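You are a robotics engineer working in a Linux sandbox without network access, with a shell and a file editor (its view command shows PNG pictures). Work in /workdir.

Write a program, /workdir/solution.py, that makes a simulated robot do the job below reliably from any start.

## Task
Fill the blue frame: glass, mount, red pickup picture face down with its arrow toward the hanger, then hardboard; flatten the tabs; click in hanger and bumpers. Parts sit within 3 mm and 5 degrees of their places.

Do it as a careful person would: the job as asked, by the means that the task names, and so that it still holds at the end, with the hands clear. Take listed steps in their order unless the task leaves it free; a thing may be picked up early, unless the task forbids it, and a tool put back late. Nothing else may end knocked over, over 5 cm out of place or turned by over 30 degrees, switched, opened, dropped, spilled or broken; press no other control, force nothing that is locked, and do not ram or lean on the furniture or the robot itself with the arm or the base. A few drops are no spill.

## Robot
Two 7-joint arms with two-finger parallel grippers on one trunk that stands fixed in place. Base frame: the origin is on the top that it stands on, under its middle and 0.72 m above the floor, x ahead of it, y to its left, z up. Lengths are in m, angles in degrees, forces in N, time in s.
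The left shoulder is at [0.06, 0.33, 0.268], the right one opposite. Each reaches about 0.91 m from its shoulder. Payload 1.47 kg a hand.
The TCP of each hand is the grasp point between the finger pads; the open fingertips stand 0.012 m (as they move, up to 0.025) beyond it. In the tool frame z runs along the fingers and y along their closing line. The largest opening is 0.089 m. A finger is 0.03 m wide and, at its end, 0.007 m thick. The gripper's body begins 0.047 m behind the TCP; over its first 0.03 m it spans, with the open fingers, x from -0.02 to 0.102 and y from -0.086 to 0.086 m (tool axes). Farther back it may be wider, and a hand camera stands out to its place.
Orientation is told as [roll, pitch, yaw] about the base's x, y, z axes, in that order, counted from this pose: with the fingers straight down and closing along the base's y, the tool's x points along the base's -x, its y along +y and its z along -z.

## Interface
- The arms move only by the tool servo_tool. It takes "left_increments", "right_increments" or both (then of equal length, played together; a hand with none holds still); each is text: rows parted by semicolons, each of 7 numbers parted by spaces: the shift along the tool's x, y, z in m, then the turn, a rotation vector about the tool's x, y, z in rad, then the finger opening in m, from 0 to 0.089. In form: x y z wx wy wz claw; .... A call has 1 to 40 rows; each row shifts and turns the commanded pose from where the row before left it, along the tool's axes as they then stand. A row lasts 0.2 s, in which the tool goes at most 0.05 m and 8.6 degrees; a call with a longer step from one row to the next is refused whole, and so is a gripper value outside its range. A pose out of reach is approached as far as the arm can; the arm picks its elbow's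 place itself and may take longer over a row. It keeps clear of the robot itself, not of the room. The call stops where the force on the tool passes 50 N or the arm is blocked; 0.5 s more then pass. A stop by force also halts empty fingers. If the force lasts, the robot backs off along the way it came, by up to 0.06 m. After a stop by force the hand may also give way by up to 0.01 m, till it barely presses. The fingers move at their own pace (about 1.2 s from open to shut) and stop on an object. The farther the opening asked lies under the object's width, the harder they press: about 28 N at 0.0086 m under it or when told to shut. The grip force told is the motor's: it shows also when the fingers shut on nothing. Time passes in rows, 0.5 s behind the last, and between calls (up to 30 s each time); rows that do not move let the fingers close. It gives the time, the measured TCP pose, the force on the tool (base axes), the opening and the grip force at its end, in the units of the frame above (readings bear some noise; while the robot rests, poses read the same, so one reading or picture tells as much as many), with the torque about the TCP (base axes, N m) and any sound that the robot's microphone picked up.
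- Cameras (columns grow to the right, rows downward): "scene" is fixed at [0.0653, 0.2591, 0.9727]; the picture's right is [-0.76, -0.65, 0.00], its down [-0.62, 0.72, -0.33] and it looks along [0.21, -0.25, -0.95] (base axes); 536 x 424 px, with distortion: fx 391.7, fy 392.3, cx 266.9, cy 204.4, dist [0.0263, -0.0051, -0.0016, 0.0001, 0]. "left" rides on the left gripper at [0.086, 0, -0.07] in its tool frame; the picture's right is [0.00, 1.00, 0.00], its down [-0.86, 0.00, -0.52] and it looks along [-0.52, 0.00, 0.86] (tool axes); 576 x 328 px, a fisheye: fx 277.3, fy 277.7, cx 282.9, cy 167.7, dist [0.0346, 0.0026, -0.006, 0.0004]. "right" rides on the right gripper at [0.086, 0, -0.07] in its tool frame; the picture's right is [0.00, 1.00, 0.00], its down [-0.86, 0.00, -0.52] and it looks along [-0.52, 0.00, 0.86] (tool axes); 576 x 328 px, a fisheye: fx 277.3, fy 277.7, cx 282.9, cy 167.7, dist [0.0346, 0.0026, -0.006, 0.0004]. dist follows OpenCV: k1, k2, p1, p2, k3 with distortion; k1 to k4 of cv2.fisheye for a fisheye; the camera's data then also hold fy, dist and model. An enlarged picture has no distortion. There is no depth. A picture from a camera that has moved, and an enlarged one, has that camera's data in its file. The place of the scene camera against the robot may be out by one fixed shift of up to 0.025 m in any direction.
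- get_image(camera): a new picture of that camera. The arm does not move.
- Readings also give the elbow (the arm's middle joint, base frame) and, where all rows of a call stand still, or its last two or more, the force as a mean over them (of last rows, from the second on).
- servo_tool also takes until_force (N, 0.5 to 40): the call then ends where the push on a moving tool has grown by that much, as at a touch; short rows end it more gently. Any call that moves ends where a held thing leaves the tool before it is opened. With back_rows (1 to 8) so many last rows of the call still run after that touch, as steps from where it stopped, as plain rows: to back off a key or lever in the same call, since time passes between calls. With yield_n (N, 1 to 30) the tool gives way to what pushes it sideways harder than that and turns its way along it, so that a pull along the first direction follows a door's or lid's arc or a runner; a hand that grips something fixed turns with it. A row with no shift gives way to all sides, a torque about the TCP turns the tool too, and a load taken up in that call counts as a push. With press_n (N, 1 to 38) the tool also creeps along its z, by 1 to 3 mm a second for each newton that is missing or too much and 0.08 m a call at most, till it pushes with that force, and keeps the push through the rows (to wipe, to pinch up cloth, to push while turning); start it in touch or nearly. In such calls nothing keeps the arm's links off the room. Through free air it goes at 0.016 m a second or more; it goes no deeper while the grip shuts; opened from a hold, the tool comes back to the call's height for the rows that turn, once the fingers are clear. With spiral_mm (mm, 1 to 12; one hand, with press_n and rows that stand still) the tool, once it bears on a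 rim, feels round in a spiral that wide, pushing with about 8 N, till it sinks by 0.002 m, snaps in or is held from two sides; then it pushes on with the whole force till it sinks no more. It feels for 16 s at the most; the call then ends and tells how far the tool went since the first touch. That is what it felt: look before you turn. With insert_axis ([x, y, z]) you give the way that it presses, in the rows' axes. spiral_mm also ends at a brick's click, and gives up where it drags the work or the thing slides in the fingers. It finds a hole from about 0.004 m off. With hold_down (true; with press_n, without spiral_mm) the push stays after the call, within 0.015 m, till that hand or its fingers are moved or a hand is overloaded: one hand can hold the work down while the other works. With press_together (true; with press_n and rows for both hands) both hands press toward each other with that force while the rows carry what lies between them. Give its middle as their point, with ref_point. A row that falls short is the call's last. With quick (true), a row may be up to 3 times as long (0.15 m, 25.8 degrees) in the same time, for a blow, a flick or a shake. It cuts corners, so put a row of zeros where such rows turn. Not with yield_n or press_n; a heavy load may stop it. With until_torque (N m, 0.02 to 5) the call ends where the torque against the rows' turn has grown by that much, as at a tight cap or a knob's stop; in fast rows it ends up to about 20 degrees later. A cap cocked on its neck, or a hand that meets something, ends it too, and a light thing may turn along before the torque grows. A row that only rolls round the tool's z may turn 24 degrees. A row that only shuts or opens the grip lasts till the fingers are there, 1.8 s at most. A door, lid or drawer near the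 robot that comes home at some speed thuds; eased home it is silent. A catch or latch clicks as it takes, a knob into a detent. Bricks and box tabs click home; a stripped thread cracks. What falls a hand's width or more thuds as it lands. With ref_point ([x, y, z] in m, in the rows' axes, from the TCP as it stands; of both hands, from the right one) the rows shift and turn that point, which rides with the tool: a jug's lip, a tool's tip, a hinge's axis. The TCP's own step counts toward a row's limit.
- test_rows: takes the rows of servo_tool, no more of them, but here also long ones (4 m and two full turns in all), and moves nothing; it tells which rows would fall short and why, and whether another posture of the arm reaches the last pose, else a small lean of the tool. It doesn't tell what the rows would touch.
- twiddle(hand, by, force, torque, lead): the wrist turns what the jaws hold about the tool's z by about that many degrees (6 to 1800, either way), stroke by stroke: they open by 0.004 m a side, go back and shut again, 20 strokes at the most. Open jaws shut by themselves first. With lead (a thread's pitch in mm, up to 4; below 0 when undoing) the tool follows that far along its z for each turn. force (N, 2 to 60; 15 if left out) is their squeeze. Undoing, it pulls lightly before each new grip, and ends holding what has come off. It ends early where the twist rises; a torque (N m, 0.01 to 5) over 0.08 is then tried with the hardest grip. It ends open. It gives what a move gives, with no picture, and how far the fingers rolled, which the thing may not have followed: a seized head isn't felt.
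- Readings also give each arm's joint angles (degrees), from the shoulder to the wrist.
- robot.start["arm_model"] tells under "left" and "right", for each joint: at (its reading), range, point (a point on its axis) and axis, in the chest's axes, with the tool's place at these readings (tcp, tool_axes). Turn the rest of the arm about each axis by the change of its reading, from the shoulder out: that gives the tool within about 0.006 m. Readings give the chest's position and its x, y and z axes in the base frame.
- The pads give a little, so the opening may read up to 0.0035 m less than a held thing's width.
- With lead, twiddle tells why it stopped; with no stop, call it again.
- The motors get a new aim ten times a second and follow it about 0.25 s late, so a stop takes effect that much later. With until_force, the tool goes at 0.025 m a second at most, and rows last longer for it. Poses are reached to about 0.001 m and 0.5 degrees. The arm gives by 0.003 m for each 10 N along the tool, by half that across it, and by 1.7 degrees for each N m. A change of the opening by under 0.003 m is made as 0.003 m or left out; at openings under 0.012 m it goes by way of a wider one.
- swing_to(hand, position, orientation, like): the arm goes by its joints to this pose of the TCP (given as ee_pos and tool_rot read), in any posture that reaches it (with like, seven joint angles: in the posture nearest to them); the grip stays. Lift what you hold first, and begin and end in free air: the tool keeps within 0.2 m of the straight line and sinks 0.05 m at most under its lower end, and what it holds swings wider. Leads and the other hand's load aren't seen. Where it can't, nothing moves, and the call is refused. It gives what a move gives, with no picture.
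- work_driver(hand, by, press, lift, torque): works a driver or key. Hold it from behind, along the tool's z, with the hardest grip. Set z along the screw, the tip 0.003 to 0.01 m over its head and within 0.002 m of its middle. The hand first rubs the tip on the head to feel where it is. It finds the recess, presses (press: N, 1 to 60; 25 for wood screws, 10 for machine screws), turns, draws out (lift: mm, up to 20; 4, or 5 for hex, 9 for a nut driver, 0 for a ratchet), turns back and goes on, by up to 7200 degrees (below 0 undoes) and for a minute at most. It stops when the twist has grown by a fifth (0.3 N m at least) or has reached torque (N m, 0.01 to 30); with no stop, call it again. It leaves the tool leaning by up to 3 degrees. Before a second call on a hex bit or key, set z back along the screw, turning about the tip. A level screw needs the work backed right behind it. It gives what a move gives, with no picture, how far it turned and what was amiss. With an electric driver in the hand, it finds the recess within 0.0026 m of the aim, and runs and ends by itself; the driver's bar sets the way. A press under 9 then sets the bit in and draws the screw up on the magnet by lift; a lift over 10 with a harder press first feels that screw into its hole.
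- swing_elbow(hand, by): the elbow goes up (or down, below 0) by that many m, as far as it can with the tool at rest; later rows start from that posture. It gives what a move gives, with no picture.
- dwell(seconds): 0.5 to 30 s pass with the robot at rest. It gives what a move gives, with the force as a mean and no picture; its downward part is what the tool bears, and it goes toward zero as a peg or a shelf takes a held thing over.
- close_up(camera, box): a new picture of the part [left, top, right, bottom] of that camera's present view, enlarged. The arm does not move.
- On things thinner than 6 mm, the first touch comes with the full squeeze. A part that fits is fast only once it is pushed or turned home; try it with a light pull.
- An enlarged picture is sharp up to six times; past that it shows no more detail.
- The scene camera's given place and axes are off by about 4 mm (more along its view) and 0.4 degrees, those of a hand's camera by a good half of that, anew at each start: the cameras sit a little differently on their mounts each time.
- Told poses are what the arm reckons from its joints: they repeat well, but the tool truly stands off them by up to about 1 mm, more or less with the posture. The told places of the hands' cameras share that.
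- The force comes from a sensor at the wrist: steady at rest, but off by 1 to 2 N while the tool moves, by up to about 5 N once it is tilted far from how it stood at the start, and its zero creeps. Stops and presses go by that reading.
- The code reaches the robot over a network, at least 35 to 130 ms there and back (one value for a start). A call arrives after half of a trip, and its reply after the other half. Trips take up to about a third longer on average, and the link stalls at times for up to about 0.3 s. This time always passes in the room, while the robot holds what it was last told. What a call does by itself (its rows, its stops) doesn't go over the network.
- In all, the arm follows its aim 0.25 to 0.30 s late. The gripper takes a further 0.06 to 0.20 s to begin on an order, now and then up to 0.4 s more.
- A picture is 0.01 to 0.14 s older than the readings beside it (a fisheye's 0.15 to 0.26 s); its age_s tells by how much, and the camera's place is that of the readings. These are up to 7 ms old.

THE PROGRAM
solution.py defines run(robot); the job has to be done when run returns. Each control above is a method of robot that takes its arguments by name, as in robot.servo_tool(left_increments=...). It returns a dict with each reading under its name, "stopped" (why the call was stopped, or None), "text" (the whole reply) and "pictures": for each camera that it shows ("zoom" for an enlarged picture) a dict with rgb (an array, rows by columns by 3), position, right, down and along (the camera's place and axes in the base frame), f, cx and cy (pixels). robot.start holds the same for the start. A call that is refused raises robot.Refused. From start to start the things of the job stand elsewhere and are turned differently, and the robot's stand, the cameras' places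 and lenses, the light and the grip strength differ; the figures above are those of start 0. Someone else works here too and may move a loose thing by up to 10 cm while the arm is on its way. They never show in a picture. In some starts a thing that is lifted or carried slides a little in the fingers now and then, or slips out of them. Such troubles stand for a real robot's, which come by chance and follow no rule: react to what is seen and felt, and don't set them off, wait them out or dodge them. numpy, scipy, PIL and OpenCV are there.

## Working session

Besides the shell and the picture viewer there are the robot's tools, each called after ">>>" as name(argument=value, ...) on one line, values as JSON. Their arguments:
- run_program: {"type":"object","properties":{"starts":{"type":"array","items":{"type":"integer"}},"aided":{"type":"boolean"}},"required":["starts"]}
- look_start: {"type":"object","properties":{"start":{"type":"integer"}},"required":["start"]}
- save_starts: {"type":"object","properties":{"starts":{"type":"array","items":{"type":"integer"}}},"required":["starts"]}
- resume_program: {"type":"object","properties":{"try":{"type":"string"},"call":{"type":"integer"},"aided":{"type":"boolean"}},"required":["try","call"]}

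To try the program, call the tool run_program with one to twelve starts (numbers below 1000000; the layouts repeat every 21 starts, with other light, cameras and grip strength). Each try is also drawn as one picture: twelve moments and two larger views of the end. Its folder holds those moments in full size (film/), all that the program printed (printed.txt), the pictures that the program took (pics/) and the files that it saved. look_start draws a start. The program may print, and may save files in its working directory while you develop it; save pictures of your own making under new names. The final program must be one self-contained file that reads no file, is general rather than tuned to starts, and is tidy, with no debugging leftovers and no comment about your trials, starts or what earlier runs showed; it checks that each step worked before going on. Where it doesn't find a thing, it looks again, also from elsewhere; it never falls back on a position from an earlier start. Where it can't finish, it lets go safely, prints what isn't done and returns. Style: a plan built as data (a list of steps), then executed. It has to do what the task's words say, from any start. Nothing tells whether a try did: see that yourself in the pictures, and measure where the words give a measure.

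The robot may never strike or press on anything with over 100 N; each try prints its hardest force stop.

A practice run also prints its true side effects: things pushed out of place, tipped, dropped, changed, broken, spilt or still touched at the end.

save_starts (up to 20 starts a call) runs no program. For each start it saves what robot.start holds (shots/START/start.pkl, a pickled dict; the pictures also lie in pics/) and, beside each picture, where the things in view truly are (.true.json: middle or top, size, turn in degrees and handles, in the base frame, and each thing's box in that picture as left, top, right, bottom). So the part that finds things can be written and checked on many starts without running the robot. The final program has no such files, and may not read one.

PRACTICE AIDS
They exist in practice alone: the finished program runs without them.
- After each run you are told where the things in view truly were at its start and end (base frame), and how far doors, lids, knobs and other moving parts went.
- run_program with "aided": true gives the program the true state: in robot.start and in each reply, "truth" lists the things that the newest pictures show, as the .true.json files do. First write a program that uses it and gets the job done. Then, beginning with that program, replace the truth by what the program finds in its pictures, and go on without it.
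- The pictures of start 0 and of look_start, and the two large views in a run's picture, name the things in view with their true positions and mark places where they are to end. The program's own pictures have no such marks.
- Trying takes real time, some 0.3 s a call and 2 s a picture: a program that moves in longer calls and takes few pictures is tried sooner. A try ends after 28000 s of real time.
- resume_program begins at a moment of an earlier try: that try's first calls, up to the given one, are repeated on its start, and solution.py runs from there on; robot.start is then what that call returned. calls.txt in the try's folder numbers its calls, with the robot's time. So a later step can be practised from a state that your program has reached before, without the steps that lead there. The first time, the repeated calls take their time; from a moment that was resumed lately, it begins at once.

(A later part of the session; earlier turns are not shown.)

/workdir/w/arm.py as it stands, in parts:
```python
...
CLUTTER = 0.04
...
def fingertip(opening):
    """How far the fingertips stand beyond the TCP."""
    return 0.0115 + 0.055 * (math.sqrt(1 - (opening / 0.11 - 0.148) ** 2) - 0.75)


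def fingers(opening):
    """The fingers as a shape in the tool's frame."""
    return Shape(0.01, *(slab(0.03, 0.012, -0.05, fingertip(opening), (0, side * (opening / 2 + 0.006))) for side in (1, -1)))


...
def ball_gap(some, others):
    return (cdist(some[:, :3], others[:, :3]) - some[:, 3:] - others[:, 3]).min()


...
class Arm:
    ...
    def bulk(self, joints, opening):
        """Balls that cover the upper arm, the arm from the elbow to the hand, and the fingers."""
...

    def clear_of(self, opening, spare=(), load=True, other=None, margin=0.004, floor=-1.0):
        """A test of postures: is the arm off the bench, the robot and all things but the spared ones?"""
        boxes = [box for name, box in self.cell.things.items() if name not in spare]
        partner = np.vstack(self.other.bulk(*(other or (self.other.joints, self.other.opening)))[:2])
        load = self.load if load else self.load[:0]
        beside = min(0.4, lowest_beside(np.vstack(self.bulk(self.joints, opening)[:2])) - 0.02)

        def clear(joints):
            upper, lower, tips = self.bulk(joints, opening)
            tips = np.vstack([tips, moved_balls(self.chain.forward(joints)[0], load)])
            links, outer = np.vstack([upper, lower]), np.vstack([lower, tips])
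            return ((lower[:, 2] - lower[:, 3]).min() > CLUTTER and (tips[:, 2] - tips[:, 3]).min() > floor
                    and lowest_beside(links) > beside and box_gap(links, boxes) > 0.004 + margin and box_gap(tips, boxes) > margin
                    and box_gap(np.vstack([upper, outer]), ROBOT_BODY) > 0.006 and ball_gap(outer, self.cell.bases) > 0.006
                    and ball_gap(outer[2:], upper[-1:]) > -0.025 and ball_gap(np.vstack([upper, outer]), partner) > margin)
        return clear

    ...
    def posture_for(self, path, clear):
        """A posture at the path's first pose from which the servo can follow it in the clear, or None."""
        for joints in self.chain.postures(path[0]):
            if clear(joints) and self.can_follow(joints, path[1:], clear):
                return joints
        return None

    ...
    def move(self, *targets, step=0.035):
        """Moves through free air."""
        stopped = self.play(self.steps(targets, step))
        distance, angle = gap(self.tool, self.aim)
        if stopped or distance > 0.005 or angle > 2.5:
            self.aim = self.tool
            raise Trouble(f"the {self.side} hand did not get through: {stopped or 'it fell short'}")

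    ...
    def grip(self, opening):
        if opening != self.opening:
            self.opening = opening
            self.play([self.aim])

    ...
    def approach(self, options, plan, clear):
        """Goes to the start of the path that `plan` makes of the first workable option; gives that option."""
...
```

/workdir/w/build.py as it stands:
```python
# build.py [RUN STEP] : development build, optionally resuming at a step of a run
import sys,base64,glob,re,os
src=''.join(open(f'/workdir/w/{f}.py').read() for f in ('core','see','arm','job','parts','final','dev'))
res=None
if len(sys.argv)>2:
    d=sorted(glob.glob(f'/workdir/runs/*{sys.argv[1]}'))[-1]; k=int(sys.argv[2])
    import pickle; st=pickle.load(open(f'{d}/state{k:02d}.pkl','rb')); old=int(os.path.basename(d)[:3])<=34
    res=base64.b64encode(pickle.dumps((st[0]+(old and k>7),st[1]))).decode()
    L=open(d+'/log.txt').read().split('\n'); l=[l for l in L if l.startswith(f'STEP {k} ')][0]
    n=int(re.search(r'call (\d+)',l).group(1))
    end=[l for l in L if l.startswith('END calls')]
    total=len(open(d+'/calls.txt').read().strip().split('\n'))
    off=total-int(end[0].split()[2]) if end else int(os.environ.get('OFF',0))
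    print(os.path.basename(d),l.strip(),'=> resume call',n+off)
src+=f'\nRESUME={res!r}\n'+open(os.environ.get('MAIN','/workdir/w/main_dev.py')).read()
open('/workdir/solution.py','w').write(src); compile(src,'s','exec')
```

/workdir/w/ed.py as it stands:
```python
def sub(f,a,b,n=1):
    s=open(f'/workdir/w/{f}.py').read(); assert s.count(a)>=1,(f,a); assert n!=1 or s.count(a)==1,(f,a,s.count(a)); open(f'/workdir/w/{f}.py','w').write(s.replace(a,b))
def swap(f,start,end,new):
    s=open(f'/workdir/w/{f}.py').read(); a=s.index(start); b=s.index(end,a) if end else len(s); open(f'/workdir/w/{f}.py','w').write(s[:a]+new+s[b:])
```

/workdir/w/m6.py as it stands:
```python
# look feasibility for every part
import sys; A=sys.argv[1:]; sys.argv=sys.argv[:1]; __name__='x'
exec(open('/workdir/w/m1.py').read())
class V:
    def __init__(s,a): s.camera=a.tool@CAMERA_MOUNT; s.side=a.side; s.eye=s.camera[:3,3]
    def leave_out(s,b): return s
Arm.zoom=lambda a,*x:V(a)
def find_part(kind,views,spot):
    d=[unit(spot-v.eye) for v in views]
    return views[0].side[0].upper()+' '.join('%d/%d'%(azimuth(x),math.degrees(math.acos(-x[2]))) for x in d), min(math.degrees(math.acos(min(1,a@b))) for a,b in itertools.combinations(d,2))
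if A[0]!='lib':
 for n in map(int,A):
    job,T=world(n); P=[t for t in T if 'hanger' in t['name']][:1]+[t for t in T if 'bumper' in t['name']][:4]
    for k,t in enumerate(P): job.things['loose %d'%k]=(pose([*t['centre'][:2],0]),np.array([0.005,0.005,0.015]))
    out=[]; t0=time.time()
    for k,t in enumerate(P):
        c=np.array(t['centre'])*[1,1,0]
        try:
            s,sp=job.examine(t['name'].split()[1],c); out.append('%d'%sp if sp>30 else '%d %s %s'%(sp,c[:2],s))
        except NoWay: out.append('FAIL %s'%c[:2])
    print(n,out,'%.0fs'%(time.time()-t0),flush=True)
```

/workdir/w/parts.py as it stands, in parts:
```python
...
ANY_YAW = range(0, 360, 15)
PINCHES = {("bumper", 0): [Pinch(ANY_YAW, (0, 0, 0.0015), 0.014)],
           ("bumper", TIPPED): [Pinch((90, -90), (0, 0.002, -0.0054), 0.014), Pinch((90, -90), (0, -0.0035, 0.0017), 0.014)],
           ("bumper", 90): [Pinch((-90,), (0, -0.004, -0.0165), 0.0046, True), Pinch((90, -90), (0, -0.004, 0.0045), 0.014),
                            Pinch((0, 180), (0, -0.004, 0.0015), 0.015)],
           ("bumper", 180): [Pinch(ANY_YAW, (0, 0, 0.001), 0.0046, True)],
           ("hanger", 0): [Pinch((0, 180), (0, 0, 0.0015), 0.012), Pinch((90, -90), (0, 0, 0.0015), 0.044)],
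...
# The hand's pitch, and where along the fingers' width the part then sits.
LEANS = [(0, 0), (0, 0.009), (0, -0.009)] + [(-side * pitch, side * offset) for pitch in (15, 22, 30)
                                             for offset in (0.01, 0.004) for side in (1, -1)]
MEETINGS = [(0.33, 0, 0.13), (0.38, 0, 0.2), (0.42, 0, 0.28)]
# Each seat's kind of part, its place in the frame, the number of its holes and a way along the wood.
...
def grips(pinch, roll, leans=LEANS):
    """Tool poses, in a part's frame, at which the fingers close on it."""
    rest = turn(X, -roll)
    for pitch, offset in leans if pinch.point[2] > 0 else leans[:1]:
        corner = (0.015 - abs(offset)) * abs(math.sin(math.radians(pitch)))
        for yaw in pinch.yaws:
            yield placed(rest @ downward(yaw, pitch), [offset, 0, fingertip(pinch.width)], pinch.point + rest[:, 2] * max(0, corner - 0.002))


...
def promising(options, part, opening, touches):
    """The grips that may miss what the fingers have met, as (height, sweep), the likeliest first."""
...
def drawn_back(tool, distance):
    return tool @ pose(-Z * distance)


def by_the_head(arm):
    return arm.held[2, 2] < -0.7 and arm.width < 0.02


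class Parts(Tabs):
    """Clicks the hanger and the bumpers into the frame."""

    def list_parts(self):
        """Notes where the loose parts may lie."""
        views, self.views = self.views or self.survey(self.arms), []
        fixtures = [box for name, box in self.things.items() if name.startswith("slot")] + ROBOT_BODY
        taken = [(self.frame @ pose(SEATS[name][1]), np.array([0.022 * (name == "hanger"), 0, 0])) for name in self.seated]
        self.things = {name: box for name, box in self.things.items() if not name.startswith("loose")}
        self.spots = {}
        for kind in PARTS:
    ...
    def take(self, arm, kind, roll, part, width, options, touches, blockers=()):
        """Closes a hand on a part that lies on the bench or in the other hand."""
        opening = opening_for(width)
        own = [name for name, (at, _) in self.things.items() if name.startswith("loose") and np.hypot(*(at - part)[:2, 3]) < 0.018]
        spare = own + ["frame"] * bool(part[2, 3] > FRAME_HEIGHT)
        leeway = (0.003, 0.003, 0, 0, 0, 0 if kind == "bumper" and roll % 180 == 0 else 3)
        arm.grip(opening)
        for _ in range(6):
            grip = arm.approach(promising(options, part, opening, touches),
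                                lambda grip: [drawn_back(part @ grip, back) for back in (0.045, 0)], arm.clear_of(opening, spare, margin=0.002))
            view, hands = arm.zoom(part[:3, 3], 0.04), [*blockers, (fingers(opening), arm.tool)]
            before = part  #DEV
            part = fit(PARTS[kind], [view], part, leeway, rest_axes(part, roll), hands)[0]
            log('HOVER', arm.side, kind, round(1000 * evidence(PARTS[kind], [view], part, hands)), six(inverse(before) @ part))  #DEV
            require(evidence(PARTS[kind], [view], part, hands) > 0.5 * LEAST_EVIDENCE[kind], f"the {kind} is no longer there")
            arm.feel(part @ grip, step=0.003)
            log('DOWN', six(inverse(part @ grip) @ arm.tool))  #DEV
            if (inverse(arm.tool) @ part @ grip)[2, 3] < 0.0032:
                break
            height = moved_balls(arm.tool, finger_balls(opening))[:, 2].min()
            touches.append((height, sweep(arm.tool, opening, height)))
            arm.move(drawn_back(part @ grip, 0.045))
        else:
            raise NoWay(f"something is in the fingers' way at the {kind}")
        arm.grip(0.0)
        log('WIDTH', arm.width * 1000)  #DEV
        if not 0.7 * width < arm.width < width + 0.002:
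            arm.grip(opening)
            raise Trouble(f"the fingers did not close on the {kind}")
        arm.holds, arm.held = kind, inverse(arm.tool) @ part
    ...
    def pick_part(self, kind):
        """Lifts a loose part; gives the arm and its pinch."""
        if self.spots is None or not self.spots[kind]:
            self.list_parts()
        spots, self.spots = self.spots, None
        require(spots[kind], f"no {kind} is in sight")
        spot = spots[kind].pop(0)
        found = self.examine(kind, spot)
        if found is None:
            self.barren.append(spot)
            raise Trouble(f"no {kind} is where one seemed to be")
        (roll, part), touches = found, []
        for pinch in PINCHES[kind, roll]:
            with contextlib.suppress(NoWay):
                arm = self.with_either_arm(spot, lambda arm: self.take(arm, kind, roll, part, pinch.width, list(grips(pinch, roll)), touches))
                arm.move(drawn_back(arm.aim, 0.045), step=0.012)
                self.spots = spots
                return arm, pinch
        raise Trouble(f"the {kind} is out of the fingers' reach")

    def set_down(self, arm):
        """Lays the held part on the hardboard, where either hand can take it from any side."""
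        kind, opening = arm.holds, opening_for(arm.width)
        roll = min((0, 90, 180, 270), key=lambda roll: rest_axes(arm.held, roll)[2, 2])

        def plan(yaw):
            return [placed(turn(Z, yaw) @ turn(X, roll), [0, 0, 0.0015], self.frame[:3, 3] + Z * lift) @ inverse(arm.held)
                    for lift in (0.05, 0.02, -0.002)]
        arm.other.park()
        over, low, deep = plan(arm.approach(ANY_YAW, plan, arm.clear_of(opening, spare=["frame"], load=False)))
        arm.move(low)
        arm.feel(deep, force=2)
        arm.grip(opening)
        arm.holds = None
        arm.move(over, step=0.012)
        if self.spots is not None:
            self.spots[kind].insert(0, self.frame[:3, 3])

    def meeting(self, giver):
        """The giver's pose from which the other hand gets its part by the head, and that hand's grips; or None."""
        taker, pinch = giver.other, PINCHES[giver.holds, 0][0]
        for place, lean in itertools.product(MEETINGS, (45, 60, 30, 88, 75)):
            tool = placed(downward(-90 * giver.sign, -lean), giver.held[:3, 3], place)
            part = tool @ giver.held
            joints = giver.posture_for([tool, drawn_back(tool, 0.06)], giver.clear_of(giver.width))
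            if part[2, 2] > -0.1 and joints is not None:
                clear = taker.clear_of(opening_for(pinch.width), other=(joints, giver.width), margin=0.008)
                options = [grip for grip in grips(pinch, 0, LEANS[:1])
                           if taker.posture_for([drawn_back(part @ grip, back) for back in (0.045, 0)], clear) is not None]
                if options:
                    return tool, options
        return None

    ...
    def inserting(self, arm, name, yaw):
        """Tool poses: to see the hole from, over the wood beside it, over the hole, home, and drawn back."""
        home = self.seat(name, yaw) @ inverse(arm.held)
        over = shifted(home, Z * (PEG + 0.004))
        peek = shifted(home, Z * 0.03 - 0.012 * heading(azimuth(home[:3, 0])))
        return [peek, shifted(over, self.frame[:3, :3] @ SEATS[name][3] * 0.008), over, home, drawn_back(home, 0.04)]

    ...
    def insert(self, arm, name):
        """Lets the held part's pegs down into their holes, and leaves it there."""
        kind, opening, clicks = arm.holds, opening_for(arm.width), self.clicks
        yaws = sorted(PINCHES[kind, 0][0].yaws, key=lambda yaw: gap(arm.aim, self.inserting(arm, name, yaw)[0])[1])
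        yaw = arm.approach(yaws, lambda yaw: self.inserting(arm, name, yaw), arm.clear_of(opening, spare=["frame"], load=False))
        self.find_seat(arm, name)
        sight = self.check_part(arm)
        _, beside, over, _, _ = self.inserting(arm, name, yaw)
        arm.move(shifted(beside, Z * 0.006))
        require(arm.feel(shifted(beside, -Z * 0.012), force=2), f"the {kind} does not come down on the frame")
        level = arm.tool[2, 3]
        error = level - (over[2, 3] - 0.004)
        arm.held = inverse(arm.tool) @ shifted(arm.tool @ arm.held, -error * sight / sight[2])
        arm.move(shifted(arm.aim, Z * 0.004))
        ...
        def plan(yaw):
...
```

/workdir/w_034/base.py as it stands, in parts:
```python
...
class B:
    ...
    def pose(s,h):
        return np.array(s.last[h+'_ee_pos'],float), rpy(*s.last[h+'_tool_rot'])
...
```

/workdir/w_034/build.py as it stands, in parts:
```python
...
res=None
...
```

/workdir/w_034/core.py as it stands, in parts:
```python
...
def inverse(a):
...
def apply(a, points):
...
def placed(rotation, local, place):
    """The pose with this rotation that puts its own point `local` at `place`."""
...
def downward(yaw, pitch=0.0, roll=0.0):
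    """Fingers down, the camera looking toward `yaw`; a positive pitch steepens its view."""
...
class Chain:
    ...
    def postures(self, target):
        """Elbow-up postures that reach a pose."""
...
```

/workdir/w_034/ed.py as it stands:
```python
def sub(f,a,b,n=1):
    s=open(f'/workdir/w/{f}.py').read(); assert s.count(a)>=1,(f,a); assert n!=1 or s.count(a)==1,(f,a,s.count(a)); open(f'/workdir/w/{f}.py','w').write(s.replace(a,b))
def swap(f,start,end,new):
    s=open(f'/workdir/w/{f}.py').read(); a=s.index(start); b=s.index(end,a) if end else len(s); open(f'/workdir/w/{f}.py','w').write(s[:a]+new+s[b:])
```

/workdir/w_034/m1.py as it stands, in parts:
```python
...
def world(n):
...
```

```bash
cd /workdir && cat w/mock.py | head -50; cat > w/m10.py <<'EOF'
import sys; sys.argv=['x','lib']
exec(open('/workdir/w/m6.py').read())
job,T=world(0); part=pose([0.133,-0.286,0.006]); pinch=PINCHES['bumper',0][0]; op=0.028
a=job.right; a.grip(op); clear=a.clear_of(op,margin=0.002)
for pitch in (-22,-26,-30,-35,-45,35,45):
  for off in (0.004,0.01):
    for yaw,g in zip(ANY_YAW,grips(pinch,0,[(pitch,-off*np.sign(pitch))])):
        if yaw not in ((210,225,195) if pitch<0 else (30,)): continue
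        t=part@g; ps=a.chain.postures(t); ph=a.chain.postures(drawn_back(t,.045))
        s=''
        for q in ps[:1]:
            u,l,tp=a.bulk(q,op); o=np.vstack([l,tp])
            s+=' q %s low %.0f bases %.0f sh %.0f'%(np.round(q).astype(int),1000*(l[:,2]-l[:,3]).min(),1000*ball_gap(o,job.bases),1000*ball_gap(o[2:],u[-1:]))
        print(pitch,off,yaw,len(ph),len(ps),s)
EOF
python w/m10.py
```

```text
# kinematic stand-in for the robot, for planning tests
import os; os.environ['MORE']='job parts final'
exec(open('/workdir/w/off.py').read())
QUIET=True
def log(*a):
    if not QUIET: print(*a)
class Refused(Exception): pass
class Mock:
    Refused=Refused
    def __init__(s,start,read=None):
        s.start=dict(start); s.tag=''; s.n=0
        if read: s.start.update(read)
        s.r={k:v for k,v in s.start.items() if k!='pictures'}; s.r['stopped']=None
        s.ch={h:Chain(start['arm_model'][h],pose(start['chest position'],np.array(start['chest axes']).T)) for h in('left','right')}
        for h in s.ch: s.set(h,np.array(s.r[h+'_joint angles'],float))
        s.start.update(s.r)
    def set(s,h,q,T=None):
        T=s.ch[h].forward(q)[0] if T is None else T
        s.r=dict(s.r); s.r[h+'_joint angles']=q; s.r[h+'_ee_pos']=T[:3,3].copy(); s.r[h+'_tool_rot']=Rotation.from_matrix(T[:3,:3]@TOOL_DOWN.T).as_euler('xyz',degrees=True); s.r['T'+h]=T
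    def say(s,*a): pass
    def swing_to(s,hand,position,orientation,like):
        T=pose(position,Rotation.from_euler('xyz',orientation,degrees=True).as_matrix()@TOOL_DOWN); s.n+=1
        s.set(hand,np.array(like),T); s.r['stopped']=None; return s.r
    def test_rows(s,**k): return {'text':'ok'}
    def servo_tool(s,**k):
        s.n+=1
        for h in s.ch:
            if h+'_increments' in k:
                T=s.r['T'+h]; path=[]
                for row in k[h+'_increments'].split(';'):
                    v=np.array(row.split(),float); T=T@nudge(v); path.append(T)
                q=s.ch[h].follow(s.r[h+'_joint angles'],path)
                if q is None: s.r=dict(s.r,stopped='fell short (mock)'); return s.r
                s.set(h,q[-1],T); s.r[h+'_grip_width']=v[6]
        s.r['stopped']=None; return s.r
def restore(job,run,k):
    _,d=pickle.load(open(rundir(run)+'/state%02d.pkl'%k,'rb'))
    for a,s in zip(job.arms,d.pop('_arms')): a.__dict__.update(s)
    job.__dict__.update(d)
def shot(n): return pickle.load(open(f'/workdir/shots/{n}/start.pkl','rb'))
def why(a,joints,opening,spare=(),other=None):
    boxes={n:b for n,b in a.cell.things.items() if n not in spare}
    upper,lower,tips=a.bulk(joints,opening); partner=np.vstack(a.other.bulk(*(other or (a.other.joints,a.other.opening)))[:2])
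    links,outer=np.vstack([upper,lower]),np.vstack([lower,tips])
    g=dict(low=(lower[:,2]-lower[:,3]).min()-CLUTTER,body=box_gap(np.vstack([upper,outer]),ROBOT_BODY)-.006,bases=ball_gap(outer,a.cell.bases)-.006,sh=ball_gap(outer[2:],upper[-1:]),partner=ball_gap(np.vstack([upper,outer]),partner)-.004,
      side=-1 if ((np.abs(links[:,1])+links[:,3]>0.58)&(links[:,2]-links[:,3]<0.42)).any() else 1)
    for n,b in boxes.items(): g['L'+n]=box_gap(links,[b])-.008; g['T'+n]=box_gap(tips,[b])-.004
    return {k:round(float(v)*1000,1) for k,v in g.items() if v<0}
-22 0.004 195 0 0 
-22 0.004 210 0 0 
-22 0.004 225 0 0 
-22 0.01 195 0 0 
-22 0.01 210 0 0 
-22 0.01 225 0 0 
-26 0.004 195 3 0 
-26 0.004 210 3 0 
-26 0.004 225 3 0 
-26 0.01 195 3 0 
-26 0.01 210 3 0 
-26 0.01 225 3 0 
-30 0.004 195 3 0 
-30 0.004 210 3 0 
-30 0.004 225 3 0 
-30 0.01 195 3 0 
-30 0.01 210 3 0 
-30 0.01 225 3 0 
-35 0.004 195 3 3  q [ 21 -17   0 173   4  58   3] low 25 bases 6 sh 5
-35 0.004 210 3 3  q [ 30 -16   0 173   0  58   0] low 25 bases 11 sh 7
-35 0.004 225 3 3  q [ 39 -17   0 173  -4  58  -3] low 25 bases 7 sh 5
-35 0.01 195 3 3  q [ 22 -18   0 174   4  59   3] low 25 bases 1 sh 0
-35 0.01 210 3 3  q [ 30 -17   0 174   0  59   0] low 25 bases 6 sh 2
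-35 0.01 225 3 3  q [ 39 -18   0 174  -4  59  -3] low 25 bases 2 sh 1
-45 0.004 195 3 3  q [ 20  -3   0 165   4  63   2] low 3 bases 8 sh 46
-45 0.004 210 3 3  q [ 30  -2   0 164   0  63   0] low 3 bases 13 sh 48
-45 0.004 225 3 3  q [ 40  -3   0 164  -4  63  -2] low 3 bases 9 sh 47
-45 0.01 195 3 3  q [ 21  -4   0 165   4  63   2] low 3 bases 4 sh 42
-45 0.01 210 3 3  q [ 30  -3   0 165   0  63   0] low 3 bases 9 sh 44
-45 0.01 225 3 3  q [ 40  -3   0 165  -4  63  -2] low 3 bases 5 sh 43
35 0.004 30 0 0 
35 0.01 30 0 0 
45 0.004 30 0 0 
45 0.01 30 0 0 
```

```bash
cd /workdir && python - <<'EOF'
exec(open('w/ed.py').read())
sub('arm','other=None, margin=0.004, floor=-1.0):','other=None, margin=0.004, floor=-1.0, low=CLUTTER):')
sub('arm','(lower[:, 2] - lower[:, 3]).min() > CLUTTER and','(lower[:, 2] - lower[:, 3]).min() > low and')
sub('parts','for pitch in (15, 22, 30)\n','for pitch in (15, 22, 30, 35)\n')
sub('parts','''            grip = arm.approach(promising(options, part, opening, touches),
                                lambda grip: [drawn_back(part @ grip, back) for back in (0.045, 0)], arm.clear_of(opening, spare, margin=0.002))
''','''            grip = arm.approach(promising(options, part, opening, touches), lambda grip: reaching(part @ grip),
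                                arm.clear_of(opening, spare, margin=0.002, low=CLUTTER / 2))
''')
sub('parts','''def by_the_head(arm):''','''def reaching(tool):
    return [drawn_back(tool, HOVER), tool]


def by_the_head(arm):''')
sub('parts','if taker.posture_for([drawn_back(part @ grip, back) for back in (0.045, 0)], clear) is not None]','if taker.posture_for(reaching(part @ grip), clear) is not None]')
sub('parts','arm.move(drawn_back(part @ grip, 0.045))','arm.move(drawn_back(part @ grip, HOVER))')
sub('parts','arm.move(drawn_back(arm.aim, 0.045), step=0.012)','arm.move(drawn_back(arm.aim, HOVER), step=0.012)')
sub('parts','MEETINGS = [','HOVER = 0.045\nMEETINGS = [')
sub('parts','''        yaw = arm.approach(yaws, lambda yaw: self.inserting(arm, name, yaw), arm.clear_of(opening, spare=["frame"], load=False))''','''        yaw = arm.approach(yaws, lambda yaw: self.inserting(arm, name, yaw),
                           arm.clear_of(opening, spare=["frame"], load=False, low=CLUTTER / 2))''')
sub('parts','''plan(arm.approach(ANY_YAW, plan, arm.clear_of(opening, spare=["frame"], load=False)))''','''plan(arm.approach(ANY_YAW, plan, arm.clear_of(opening, spare=["frame"], load=False, low=CLUTTER / 2)))''')
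EOF
cat > w/m10.py <<'EOF'
import sys; sys.argv=['x','lib']
exec(open('/workdir/w/m6.py').read())
job,T=world(0); part=pose([0.133,-0.286,0.006]); pinch=PINCHES['bumper',0][0]; op=0.028
for a in job.arms:
  a.grip(op); clear=a.clear_of(op,margin=0.002,low=0.02)
  for lean in LEANS:
    ok=[yaw for yaw,g in zip(ANY_YAW,grips(pinch,0,[lean])) if a.posture_for(reaching(part@g),clear) is not None]
    if ok: print(a.side,lean,ok)
EOF
python w/m10.py; MAIN=w/e14.py python w/build.py 035_start63 13
```

```text
left (-22, 0.004) [210]
left (-30, 0.004) [210, 225]
left (-35, 0.01) [210]
left (-35, 0.004) [195, 210, 225]
right (-30, 0.004) [210, 225]
right (-35, 0.01) [210]
right (-35, 0.004) [195, 210, 225]
035_start63 STEP 13 click in the bumper 2 call 146 t 726.9 => resume call 463
```

>>> resume_program(try="035_start63", call=463)

```text
start 63: the program ran to its end; ended at 1309 s after 472 calls; force stops 0; side effects: none; picture: runs/038_start63/film.png
truly, at the start (base frame, m): blue frame middle [0.3, 0.075, 0.011], turned 179.0 degrees; glass pane middle [0.332, 0.285, 0.069], turned 90.0 degrees; window mount middle [0.294, 0.285, 0.069], turned 90.0 degrees; red pickup picture middle [0.256, 0.285, 0.069], turned 90.0 degrees; small hardboard back middle [0.218, 0.285, 0.069], turned 90.0 degrees; wall bumper middle [0.144, -0.129, 0.008], turned -71.0 degrees; wall bumper middle [0.31, -0.356, 0.008], turned 170.0 degrees; wall bumper middle [0.133, -0.286, 0.008], turned 4.0 degrees; wall bumper middle [0.369, -0.196, 0.008], turned 125.0 degrees; brass hanger middle [0.391, -0.16, 0.006], turned -6.0 degrees; near left steel tab middle [0.352, 0.142, 0.026], turned to 100.0 degrees (shut 0.0, open 100.0); far left steel tab middle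 [0.348, 0.006, 0.026], turned to 100.0 degrees (shut 0.0, open 100.0); near right steel tab middle [0.252, 0.144, 0.026], turned to 100.0 degrees (shut 0.0, open 100.0); far right steel tab middle [0.248, 0.009, 0.026], turned to 100.0 degrees (shut 0.0, open 100.0); right steel tab middle [0.207, 0.077, 0.026], turned to 100.0 degrees (shut 0.0, open 100.0)
truly, at the end (base frame, m): blue frame middle [0.309, 0.075, 0.011], turned 180.0 degrees; small hardboard back middle [0.309, 0.076, 0.016], turned -180.0 degrees; wall bumper middle [0.411, 0.151, 0.02], turned -79.0 degrees; wall bumper middle [0.31, -0.356, 0.008], turned 170.0 degrees; wall bumper middle [0.133, -0.286, 0.008], turned 4.0 degrees; wall bumper middle [0.369, -0.196, 0.008], turned 125.0 degrees; brass hanger middle [0.31, 0.153, 0.021], turned 180.0 degrees; scrap tray middle [0.29, -0.5, 0.013], turned 90.0 degrees; near left steel tab middle [0.36, 0.134, 0.018], turned to -0.0 degrees (shut 0.0, open 100.0); near right steel tab middle [0.26, 0.135, 0.019], turned to -0.0 degrees (shut 0.0, open 100.0); left steel tab middle [0.394, 0.075, 0.018], turned to -0.0 degrees (shut 0.0, open 100.0)
truly, parts that move: near left steel tab turns from 0 (shut) to 100 (open) degrees: 100 at the start, -0 to 100 on the way, -0 at the end; far left steel tab turns from 0 (shut) to 100 (open) degrees: 100 at the start, -0 to 100 on the way, -0 at the end; near right steel tab turns from 0 (shut) to 100 (open) degrees: 100 at the start, -0 to 100 on the way, -0 at the end; far right steel tab turns from 0 (shut) to 100 (open) degrees: 100 at the start, -0 to 100 on the way, -0 at the end; right steel tab turns from 0 (shut) to 100 (open) degrees: 100 at the start, -0 to 100 on the way, -0 at the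 end; left steel tab turns from 0 (shut) to 100 (open) degrees: -0 at the start, -0 to -0 on the way, -0 at the end
FAILED click in the bumper 2 the bumper is out of the fingers' reach
```

```bash
cd /workdir; grep -v " pic " runs/038_start63/log.txt | head -60 | cut -c1-240; grep -c . runs/038_start63/log.txt; grep "TROUBLE\|TEST\|REFUSED\|FOUND" runs/038_start63/log.txt | cut -c1-240 | head -40
```

```text
STEP 13 click in the bumper 2 call 2 t 726.8
#3 729 se r [408.1 149.5  78.3] [ 0  0 14] F [-0.6  0.   0.1] w 87.9 q [  51   33    4   97   -3   50 -138]   
#4 733 sw r [ 168.3 -264.4  104.4] [   0  -30 -150] F [1.2 0.5 0.3] w 87.9 q [ 29 -32   1 167   1  75   0]   
#6 735 sw r [ 141.4 -223.2  137.6] [  0 -30 -90] F [ 1.2 -0.2 -0.3] w 87.9 q [ 69 -39   2 166  -9  82 -17]   
#8 736 se r [ 132.1 -244.   104.1] [  0 -30 -90] F [ 1.1 -0.4 -0.6] w 87.9 q [ 69 -41   2 173  -9  77 -16]   
#10 741 sw r [ 132.  -223.8  193.2] [ 0 30 90] F [ 0.9 -0.3 -0.5] w 87.9 q [ 68 -45   4 159  -7  94 161]   
#12 742 se r [ 131.8 -224.7   93.1] [ 0 30 90] F [ 1.  -0.1 -0.1] w 87.9 q [ 67 -33   6 170  -7  72 165]   
FOUND bumper 0 [ 133.16 -285.95    6.48] 0 {0: 24, 52: 11, 90: 12, 180: 17}
#14 745 se r [ 131.8 -224.6   93.2] [ 0 30 90] F [ 1.  -0.1 -0.3] w 27.5 q [ 67 -33   6 170  -7  72 165]   
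#15 751 sw r [ 160.4 -270.1  113.9] [   0  -30 -150] F [1.6 0.3 0.3] w 27.5 q [ 30 -37   0 168   0  79   0]   
#17 752 se r [ 160.  -270.1   74.3] [   0  -30 -150] F [1.2 0.1 0.3] w 27.5 q [ 30 -29   1 171   1  68   0]   
#18 TEST (row 2: the arm would meet the robot's body; short by 0.011 m and 0.0 degrees; no clear posture reaches the last pose from here)
#19 753 sw r [ 155.5 -263.   114. ] [   0  -30 -135] F [1.5 0.3 0. ] w 27.5 q [ 40 -37   0 168  -3  79  -4]   
#21 754 se r [ 155.5 -264.    74.4] [   0  -30 -135] F [1.3 0.3 0.1] w 27.5 q [ 40 -29   0 172  -3  68  -4]   
#22 TEST (row 2: the arm would meet the robot's body; short by 0.01 m and 0.0 degrees; no clear posture reaches the last pose from here)
#23 756 sw r [ 161.2 -269.9   72.5] [   0  -35 -150] F [1.8 0.  0.5] w 27.5 q [ 30 -21   0 168   0  69   0]   
#24 TEST (row 2: the arm would meet the robot's body; short by 0.015 m and 0.0 degrees; no clear posture reaches the last pose from here)
#25 757 sw r [ 169.3 -276.7   72.3] [   0  -35 -165] F [1.4 0.6 0.7] w 27.5 q [ 20 -21   0 167   3  68   3]   
#26 TEST (row 2: the arm would meet the robot's body; short by 0.014 m and 0.0 degrees; no clear posture reaches the last pose from here)
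#27 758 sw r [ 165.2 -267.5   72. ] [   0  -35 -150] F [1.5 0.5 0.5] w 27.5 q [ 30 -20   1 167   0  68   0]   
#28 TEST (row 2: the arm would meet the robot's body; short by 0.007 m and 0.0 degrees; no clear posture reaches the last pose from here)
#29 759 sw r [ 159.4 -259.5   71.9] [   0  -35 -135] F [ 1.8  0.2 -0.2] w 27.5 q [ 40 -21   0 167  -3  68  -3]   
#30 TEST (row 2: the arm would meet the robot's body; short by 0.006 m and 0.0 degrees; no clear posture reaches the last pose from here)
#31 761 sw r [ 430.5 -380.5  331.1] [   0    0 -180] F [-0.3 -0.1  0.1] w 27.5 q [ -7 -20   0 120   0  80  -8]   
#32 764 se l [429.5 379.4 329.7] [   0    0 -180] F [0.2 0.9 0.2] w 27.5 q [ -7 -21   0 121   0  80  -7]   
#33 768 sw l [ 152.5 -274.8   76.4] [   0  -22 -150] F [0.2 0.3 1.3] w 27.5 q [74 34  1 98 29 45 85]   
#34 TEST (row 1: the arm would meet the robot's body; short by 0.009 m and 0.0 degrees; no clear posture reaches the last pose from here)
#35 770 sw l [ 160.9 -270.5   74.3] [   0  -30 -150] F [0.  0.5 1.4] w 27.5 q [ 71  34   1 100  40  47  74]   
#36 TEST (row 2: the arm would meet the robot's body; short by 0.012 m and 0.0 degrees; no clear posture reaches the last pose from here)
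#37 771 sw l [ 155.2 -263.3   74.2] [   0  -30 -135] F [0.7 0.4 1.5] w 27.5 q [ 74  29   2 109  47  35  82]   
#38 TEST (row 2: the arm would meet the robot's body; short by 0.011 m and 0.0 degrees; no clear posture reaches the last pose from here)
#39 773 sw l [ 161.  -269.7   71.9] [   0  -35 -150] F [0.2 0.1 1.4] w 27.5 q [ 70  35   2 100  47  49  68]   
#40 TEST (row 2: the arm would meet the robot's body; short by 0.015 m and 0.0 degrees; no clear posture reaches the last pose from here)
#41 774 sw l [ 169.  -276.7   72.9] [   0  -35 -165] F [ 0.1 -0.3  1.3] w 27.5 q [67 42  2 87 39 62 62]   
#42 TEST (row 2: the arm would meet the robot's body; short by 0.015 m and 0.0 degrees; no clear posture reaches the last pose from here)
#43 776 sw l [ 165.2 -267.5   72.3] [   0  -35 -150] F [0.3 0.  1.7] w 27.5 q [ 71  35  -1 100  49  50  66]   
#44 TEST (row 2: the arm would meet the robot's body; short by 0.007 m and 0.0 degrees; no clear posture reaches the last pose from here)
#45 777 sw l [ 158.5 -259.8   72.6] [   0  -35 -135] F [1.1 0.2 1.8] w 27.5 q [ 74  29   0 110  57  37  72]   
#46 TEST (row 2: the arm would meet the robot's body; short by 0.007 m and 0.0 degrees; no clear posture reaches the last pose from here)
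#47 780 sw l [429.8 380.1 330.6] [   0    0 -180] F [0.2 0.7 0.1] w 27.5 q [ -7 -20   0 120   0  80  -8]   
#48 783 sw r [ 160.1 -270.   113.8] [   0  -30 -150] F [1.5 0.3 0.6] w 27.5 q [ 30 -37   1 168   1  79   0]   
#50 784 se r [ 160.6 -270.5   73.9] [   0  -30 -150] F [1.1 0.3 0.5] w 27.5 q [ 30 -29   1 171   1  68   0]   
#51 TEST (row 2: the arm would meet the robot's body; short by 0.011 m and 0.0 degrees; no clear posture reaches the last pose from here)
#52 785 sw r [ 155.7 -263.7  113.8] [   0  -30 -135] F [1.7 0.3 0.1] w 27.5 q [ 40 -38   0 169  -3  79  -4]   
#54 786 se r [ 155.3 -263.7   74.2] [   0  -30 -135] F [1.5 0.4 0.3] w 27.5 q [ 40 -29   0 172  -3  68  -4]   
#55 TEST (row 2: the arm would meet the robot's body; short by 0.01 m and 0.0 degrees; no clear posture reaches the last pose from here)
#56 788 sw r [ 161.3 -269.4   72.4] [   0  -35 -150] F [1.6 0.3 0.4] w 27.5 q [ 30 -21   1 168   1  69   0]   
#57 TEST (row 2: the arm would meet the robot's body; short by 0.015 m and 0.0 degrees; no clear posture reaches the last pose from here)
#58 789 sw r [ 169.1 -276.5   72.3] [   0  -35 -165] F [1.4 0.7 0.4] w 27.5 q [ 20 -20   1 167   4  68   3]   
#59 TEST (row 2: the arm would meet the robot's body; short by 0.014 m and 0.0 degrees; no clear posture reaches the last pose from here)
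#60 790 sw r [ 165.  -267.6   72. ] [   0  -35 -150] F [1.9 0.1 0.6] w 27.5 q [ 30 -20   1 167   0  68   0]   
#61 TEST (row 2: the arm would meet the robot's body; short by 0.007 m and 0.0 degrees; no clear posture reaches the last pose from here)
#62 791 sw r [ 159.6 -260.1   71.9] [   0  -35 -135] F [1.5 0.2 0.2] w 27.5 q [ 41 -20   0 167  -3  68  -3]   
#63 TEST (row 2: the arm would meet the robot's body; short by 0.006 m and 0.0 degrees; no clear posture reaches the last pose from here)
TROUBLE the bumper is out of the fingers' reach call 63 ['click_in', 'fetch_part', 'pick_part']
#64 793 se r [ 175.2 -243.8  105.2] [   0  -35 -135] F [1.9 0.1 0. ] w 27.5 q [ 41 -22   0 161  -3  76  -3]   
#65 796 sw r [ 430.  -378.8  329.5] [   0    0 -180] F [-0.3  0.1  0.2] w 27.5 q [ -7 -20   0 121   0  80  -7]   
#66 798 sw l [265.2  74.8 224.4] [   0   20 -180] F [ 0.2  1.1 -0.6] w 27.5 q [ 59 -36   2 153 -20  55  71]   
#68 802 sw l [270.  246.8 324.8] [ 0 10 90] F [0.7 1.  0.9] w 27.5 q [ 12 -53   0 143  10  88 -79]   
#70 805 sw l [292.8 269.7 324.8] [   0   10 -180] F [ 0.1  1.1 -0.2] w 27.5 q [ 16 -57   1 146  -2  81  17]   
458
FOUND bumper 0 [ 133.16 -285.95    6.48] 0 {0: 24, 52: 11, 90: 12, 180: 17}
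#18 TEST (row 2: the arm would meet the robot's body; short by 0.011 m and 0.0 degrees; no clear posture reaches the last pose from here)
#22 TEST (row 2: the arm would meet the robot's body; short by 0.01 m and 0.0 degrees; no clear posture reaches the last pose from here)
#24 TEST (row 2: the arm would meet the robot's body; short by 0.015 m and 0.0 degrees; no clear posture reaches the last pose from here)
#26 TEST (row 2: the arm would meet the robot's body; short by 0.014 m and 0.0 degrees; no clear posture reaches the last pose from here)
#28 TEST (row 2: the arm would meet the robot's body; short by 0.007 m and 0.0 degrees; no clear posture reaches the last pose from here)
#30 TEST (row 2: the arm would meet the robot's body; short by 0.006 m and 0.0 degrees; no clear posture reaches the last pose from here)
#34 TEST (row 1: the arm would meet the robot's body; short by 0.009 m and 0.0 degrees; no clear posture reaches the last pose from here)
#36 TEST (row 2: the arm would meet the robot's body; short by 0.012 m and 0.0 degrees; no clear posture reaches the last pose from here)
#38 TEST (row 2: the arm would meet the robot's body; short by 0.011 m and 0.0 degrees; no clear posture reaches the last pose from here)
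#40 TEST (row 2: the arm would meet the robot's body; short by 0.015 m and 0.0 degrees; no clear posture reaches the last pose from here)
#42 TEST (row 2: the arm would meet the robot's body; short by 0.015 m and 0.0 degrees; no clear posture reaches the last pose from here)
#44 TEST (row 2: the arm would meet the robot's body; short by 0.007 m and 0.0 degrees; no clear posture reaches the last pose from here)
#46 TEST (row 2: the arm would meet the robot's body; short by 0.007 m and 0.0 degrees; no clear posture reaches the last pose from here)
#51 TEST (row 2: the arm would meet the robot's body; short by 0.011 m and 0.0 degrees; no clear posture reaches the last pose from here)
#55 TEST (row 2: the arm would meet the robot's body; short by 0.01 m and 0.0 degrees; no clear posture reaches the last pose from here)
#57 TEST (row 2: the arm would meet the robot's body; short by 0.015 m and 0.0 degrees; no clear posture reaches the last pose from here)
#59 TEST (row 2: the arm would meet the robot's body; short by 0.014 m and 0.0 degrees; no clear posture reaches the last pose from here)
#61 TEST (row 2: the arm would meet the robot's body; short by 0.007 m and 0.0 degrees; no clear posture reaches the last pose from here)
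#63 TEST (row 2: the arm would meet the robot's body; short by 0.006 m and 0.0 degrees; no clear posture reaches the last pose from here)
TROUBLE the bumper is out of the fingers' reach call 63 ['click_in', 'fetch_part', 'pick_part']
FOUND bumper 0 [ 133.23 -285.66    6.69] 0 {0: 24, 52: 10, 90: 11, 180: 18}
#100 TEST (row 2: the arm would meet the robot's body; short by 0.01 m and 0.0 degrees; no clear posture reaches the last pose from here)
#104 TEST (row 2: the arm would meet the robot's body; short by 0.009 m and 0.0 degrees; no clear posture reaches the last pose from here)
#106 TEST (row 2: the arm would meet the robot's body; short by 0.014 m and 0.0 degrees; no clear posture reaches the last pose from here)
#108 TEST (row 2: the arm would meet the robot's body; short by 0.014 m and 0.0 degrees; no clear posture reaches the last pose from here)
#110 TEST (row 2: the arm would meet the robot's body; short by 0.006 m and 0.0 degrees; no clear posture reaches the last pose from here)
#112 TEST (row 2: the arm would meet the robot's body; short by 0.005 m and 0.0 degrees; no clear posture reaches the last pose from here)
#115 TEST (row 1: the arm would meet the robot's body; short by 0.008 m and 0.0 degrees; no clear posture reaches the last pose from here)
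#117 TEST (row 2: the arm would meet the robot's body; short by 0.011 m and 0.0 degrees; no clear posture reaches the last pose from here)
#119 TEST (row 2: the arm would meet the robot's body; short by 0.01 m and 0.0 degrees; no clear posture reaches the last pose from here)
#121 TEST (row 2: the arm would meet the robot's body; short by 0.015 m and 0.0 degrees; no clear posture reaches the last pose from here)
#123 TEST (row 2: the arm would meet the robot's body; short by 0.015 m and 0.0 degrees; no clear posture reaches the last pose from here)
#125 TEST (row 2: the arm would meet the robot's body; short by 0.007 m and 0.0 degrees; no clear posture reaches the last pose from here)
#127 TEST (row 2: the arm would meet the robot's body; short by 0.006 m and 0.0 degrees; no clear posture reaches the last pose from here)
#132 TEST (row 2: the arm would meet the robot's body; short by 0.01 m and 0.0 degrees; no clear posture reaches the last pose from here)
#136 TEST (row 2: the arm would meet the robot's body; short by 0.009 m and 0.0 degrees; no clear posture reaches the last pose from here)
#138 TEST (row 2: the arm would meet the robot's body; short by 0.014 m and 0.0 degrees; no clear posture reaches the last pose from here)
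#140 TEST (row 2: the arm would meet the robot's body; short by 0.014 m and 0.0 degrees; no clear posture reaches the last pose from here)
#142 TEST (row 2: the arm would meet the robot's body; short by 0.006 m and 0.0 degrees; no clear posture reaches the last pose from here)
```

```bash
cd /workdir && python - <<'EOF'
exec(open('w/ed.py').read())
swap('parts','LEANS = ','HOVER =','''LEANS = [(0, 0), (0, 0.009), (0, -0.009)] + [(-side * pitch, side * offset) for offsets in ((0.01, 0.004), (-0.003,), (-0.007,))
                                             for pitch in (15, 22, 30, 35) for offset in offsets for side in (1, -1)]
''')
sub('parts','''        corner = (0.015 - abs(offset)) * abs(math.sin(math.radians(pitch)))
        for yaw in pinch.yaws:
            yield placed(rest @ downward(yaw, pitch), [offset, 0, fingertip(pinch.width)], pinch.point + rest[:, 2] * max(0, corner - 0.002))
''','''        corner = (math.copysign(0.015, pitch) + offset) * math.sin(math.radians(pitch))
        point = pinch.point + rest[:, 2] * np.clip(corner - 0.002, 0, 0.0035)
        for yaw in pinch.yaws:
            yield placed(rest @ downward(yaw, pitch), [offset, 0, fingertip(pinch.width)], point)
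''')
swap('parts','def by_the_head','\n\nclass Parts','''def by_the_head(arm):
    """Tells whether a hand holds its part so that the pegs stand clear ahead of the fingers."""
    corners = apply(inverse(arm.held), [[x, 0, fingertip(arm.width)] for x in (-0.015, 0.015)])
    return arm.held[2, 2] < -0.7 and arm.width < 0.02 and corners[:, 2].min() > -0.002
''')
EOF
cat > w/m11.py <<'EOF'
import sys; sys.argv=['x','lib']
exec(open('/workdir/w/m6.py').read())
class A: pass
for key,ps in PINCHES.items():
  for p in ps:
    out=[]
    for lean in LEANS:
        g=list(grips(p,key[1],[lean]))[0]; a=A(); a.held=inverse(g); a.width=p.width; out.append('TF'[not by_the_head(a)])
    print(key,p.width,''.join(out))
print(LEANS)
EOF
python w/m11.py; python w/m10.py; MAIN=w/e14.py python w/build.py 035_start63 13
```

```text
('bumper', 0) 0.014 TTTTTTTTTTTTTTTTTTTTTTTFFFFTTFFFFFF
('bumper', 52) 0.014 FFFFFFFFFFFFFFFFFFFFFFFFFFFFFFFFFFF
('bumper', 52) 0.014 FFFFFFFFFFFFFFFFFTFFFFFTFTFTFTFTFTF
('bumper', 90) 0.0046 FFFFFFFFFFFFFFFFFFFFFFFFFFFFFFFFFFF
('bumper', 90) 0.014 FFFFFFFFFFFFFFFFFFFFFFFFFFFFFFFFFFF
('bumper', 90) 0.015 FFFFFFFFFFFFFFFFFFFFFFFFFFFFFFFFFFF
('bumper', 180) 0.0046 FFFFFFFFFFFFFFFFFFFFFFFFFFFFFFFFFFF
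('hanger', 0) 0.012 TTTTTTTTTTTTTTTTTTTTTTTFFFFTTFFFFFF
('hanger', 0) 0.044 FFFFFFFFFFFFFFFFFFFFFFFFFFFFFFFFFFF
('hanger', 90) 0.044 FFFFFFFFFFFFFFFFFFFFFFFFFFFFFFFFFFF
('hanger', 90) 0.044 FFFFFFFFFFFFFFFFFFFFFFFFFFFFFFFFFFF
('hanger', 90) 0.015 FFFFFFFFFFFFFFFFFFFFFFFFFFFFFFFFFFF
('hanger', 90) 0.015 FFFFFFFFFFFFFFFFFFFFFFFFFFFFFFFFFFF
('hanger', 180) 0.044 FFFFFFFFFFFFFFFFFFFFFFFFFFFFFFFFFFF
('hanger', 180) 0.012 FFFFFFFFFFFFFFFFFFFFFFFFFFFFFFFFFFF
[(0, 0), (0, 0.009), (0, -0.009), (-15, 0.01), (15, -0.01), (-15, 0.004), (15, -0.004), (-22, 0.01), (22, -0.01), (-22, 0.004), (22, -0.004), (-30, 0.01), (30, -0.01), (-30, 0.004), (30, -0.004), (-35, 0.01), (35, -0.01), (-35, 0.004), (35, -0.004), (-15, -0.003), (15, 0.003), (-22, -0.003), (22, 0.003), (-30, -0.003), (30, 0.003), (-35, -0.003), (35, 0.003), (-15, -0.007), (15, 0.007), (-22, -0.007), (22, 0.007), (-30, -0.007), (30, 0.007), (-35, -0.007), (35, 0.007)]
left (-22, 0.004) [210]
left (-30, 0.004) [210, 225]
left (-35, 0.01) [210]
left (-35, 0.004) [195, 210, 225]
left (-22, -0.003) [180, 195, 210, 225, 240]
left (-30, -0.003) [180, 195, 210, 225, 240]
left (-22, -0.007) [165, 180, 195, 210, 225, 240, 255]
left (-30, -0.007) [165, 180, 195, 210, 225, 240, 255]
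right (-30, 0.004) [210, 225]
right (-35, 0.01) [210]
right (-35, 0.004) [195, 210, 225]
right (-30, -0.003) [180, 195, 210, 225, 240]
right (-30, -0.007) [180, 195, 210, 225, 240, 255]
035_start63 STEP 13 click in the bumper 2 call 146 t 726.9 => resume call 463
```

>>> resume_program(try="035_start63", call=463)

```text
start 63: the program ran to its end; ended at 1258 s after 351 calls; force stops 0; side effects: none; picture: runs/039_start63/film.png
truly, at the start (base frame, m): blue frame middle [0.3, 0.075, 0.011], turned 179.0 degrees; glass pane middle [0.332, 0.285, 0.069], turned 90.0 degrees; window mount middle [0.294, 0.285, 0.069], turned 90.0 degrees; red pickup picture middle [0.256, 0.285, 0.069], turned 90.0 degrees; small hardboard back middle [0.218, 0.285, 0.069], turned 90.0 degrees; wall bumper middle [0.144, -0.129, 0.008], turned -71.0 degrees; wall bumper middle [0.31, -0.356, 0.008], turned 170.0 degrees; wall bumper middle [0.133, -0.286, 0.008], turned 4.0 degrees; wall bumper middle [0.369, -0.196, 0.008], turned 125.0 degrees; brass hanger middle [0.391, -0.16, 0.006], turned -6.0 degrees; near left steel tab middle [0.352, 0.142, 0.026], turned to 100.0 degrees (shut 0.0, open 100.0); far left steel tab middle [0.348, 0.006, 0.026], turned to 100.0 degrees (shut 0.0, open 100.0); near right steel tab middle [0.252, 0.144, 0.026], turned to 100.0 degrees (shut 0.0, open 100.0); far right steel tab middle [0.248, 0.009, 0.026], turned to 100.0 degrees (shut 0.0, open 100.0); right steel tab middle [0.207, 0.077, 0.026], turned to 100.0 degrees (shut 0.0, open 100.0)
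truly, at the end (base frame, m): blue frame middle [0.31, 0.079, 0.011], turned 179.0 degrees; red pickup picture middle [0.31, 0.079, 0.014], turned 180.0 degrees; small hardboard back middle [0.31, 0.079, 0.016], turned 180.0 degrees; wall bumper middle [0.413, 0.153, 0.02], turned -79.0 degrees; wall bumper middle [0.208, 0.004, 0.023], turned 111.0 degrees; wall bumper middle [0.211, 0.156, 0.022], turned -27.0 degrees; wall bumper middle [0.41, 0.001, 0.022], turned 60.0 degrees; brass hanger middle [0.312, 0.156, 0.021], turned 179.0 degrees; scrap tray middle [0.29, -0.5, 0.013], turned 90.0 degrees; near left steel tab middle [0.361, 0.137, 0.018], turned to -0.0 degrees (shut 0.0, open 100.0); near right steel tab middle [0.261, 0.138, 0.019], turned to -0.0 degrees (shut 0.0, open 100.0); left steel tab middle [0.395, 0.077, 0.018], turned to -0.0 degrees (shut 0.0, open 100.0)
truly, parts that move: near left steel tab turns from 0 (shut) to 100 (open) degrees: 100 at the start, -0 to 100 on the way, -0 at the end; far left steel tab turns from 0 (shut) to 100 (open) degrees: 100 at the start, -0 to 100 on the way, -0 at the end; near right steel tab turns from 0 (shut) to 100 (open) degrees: 100 at the start, -0 to 100 on the way, -0 at the end; far right steel tab turns from 0 (shut) to 100 (open) degrees: 100 at the start, -0 to 100 on the way, -0 at the end; right steel tab turns from 0 (shut) to 100 (open) degrees: 100 at the start, -0 to 100 on the way, -0 at the end; left steel tab turns from 0 (shut) to 100 (open) degrees: -0 at the start, -0 to -0 on the way, -0 at the end
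```

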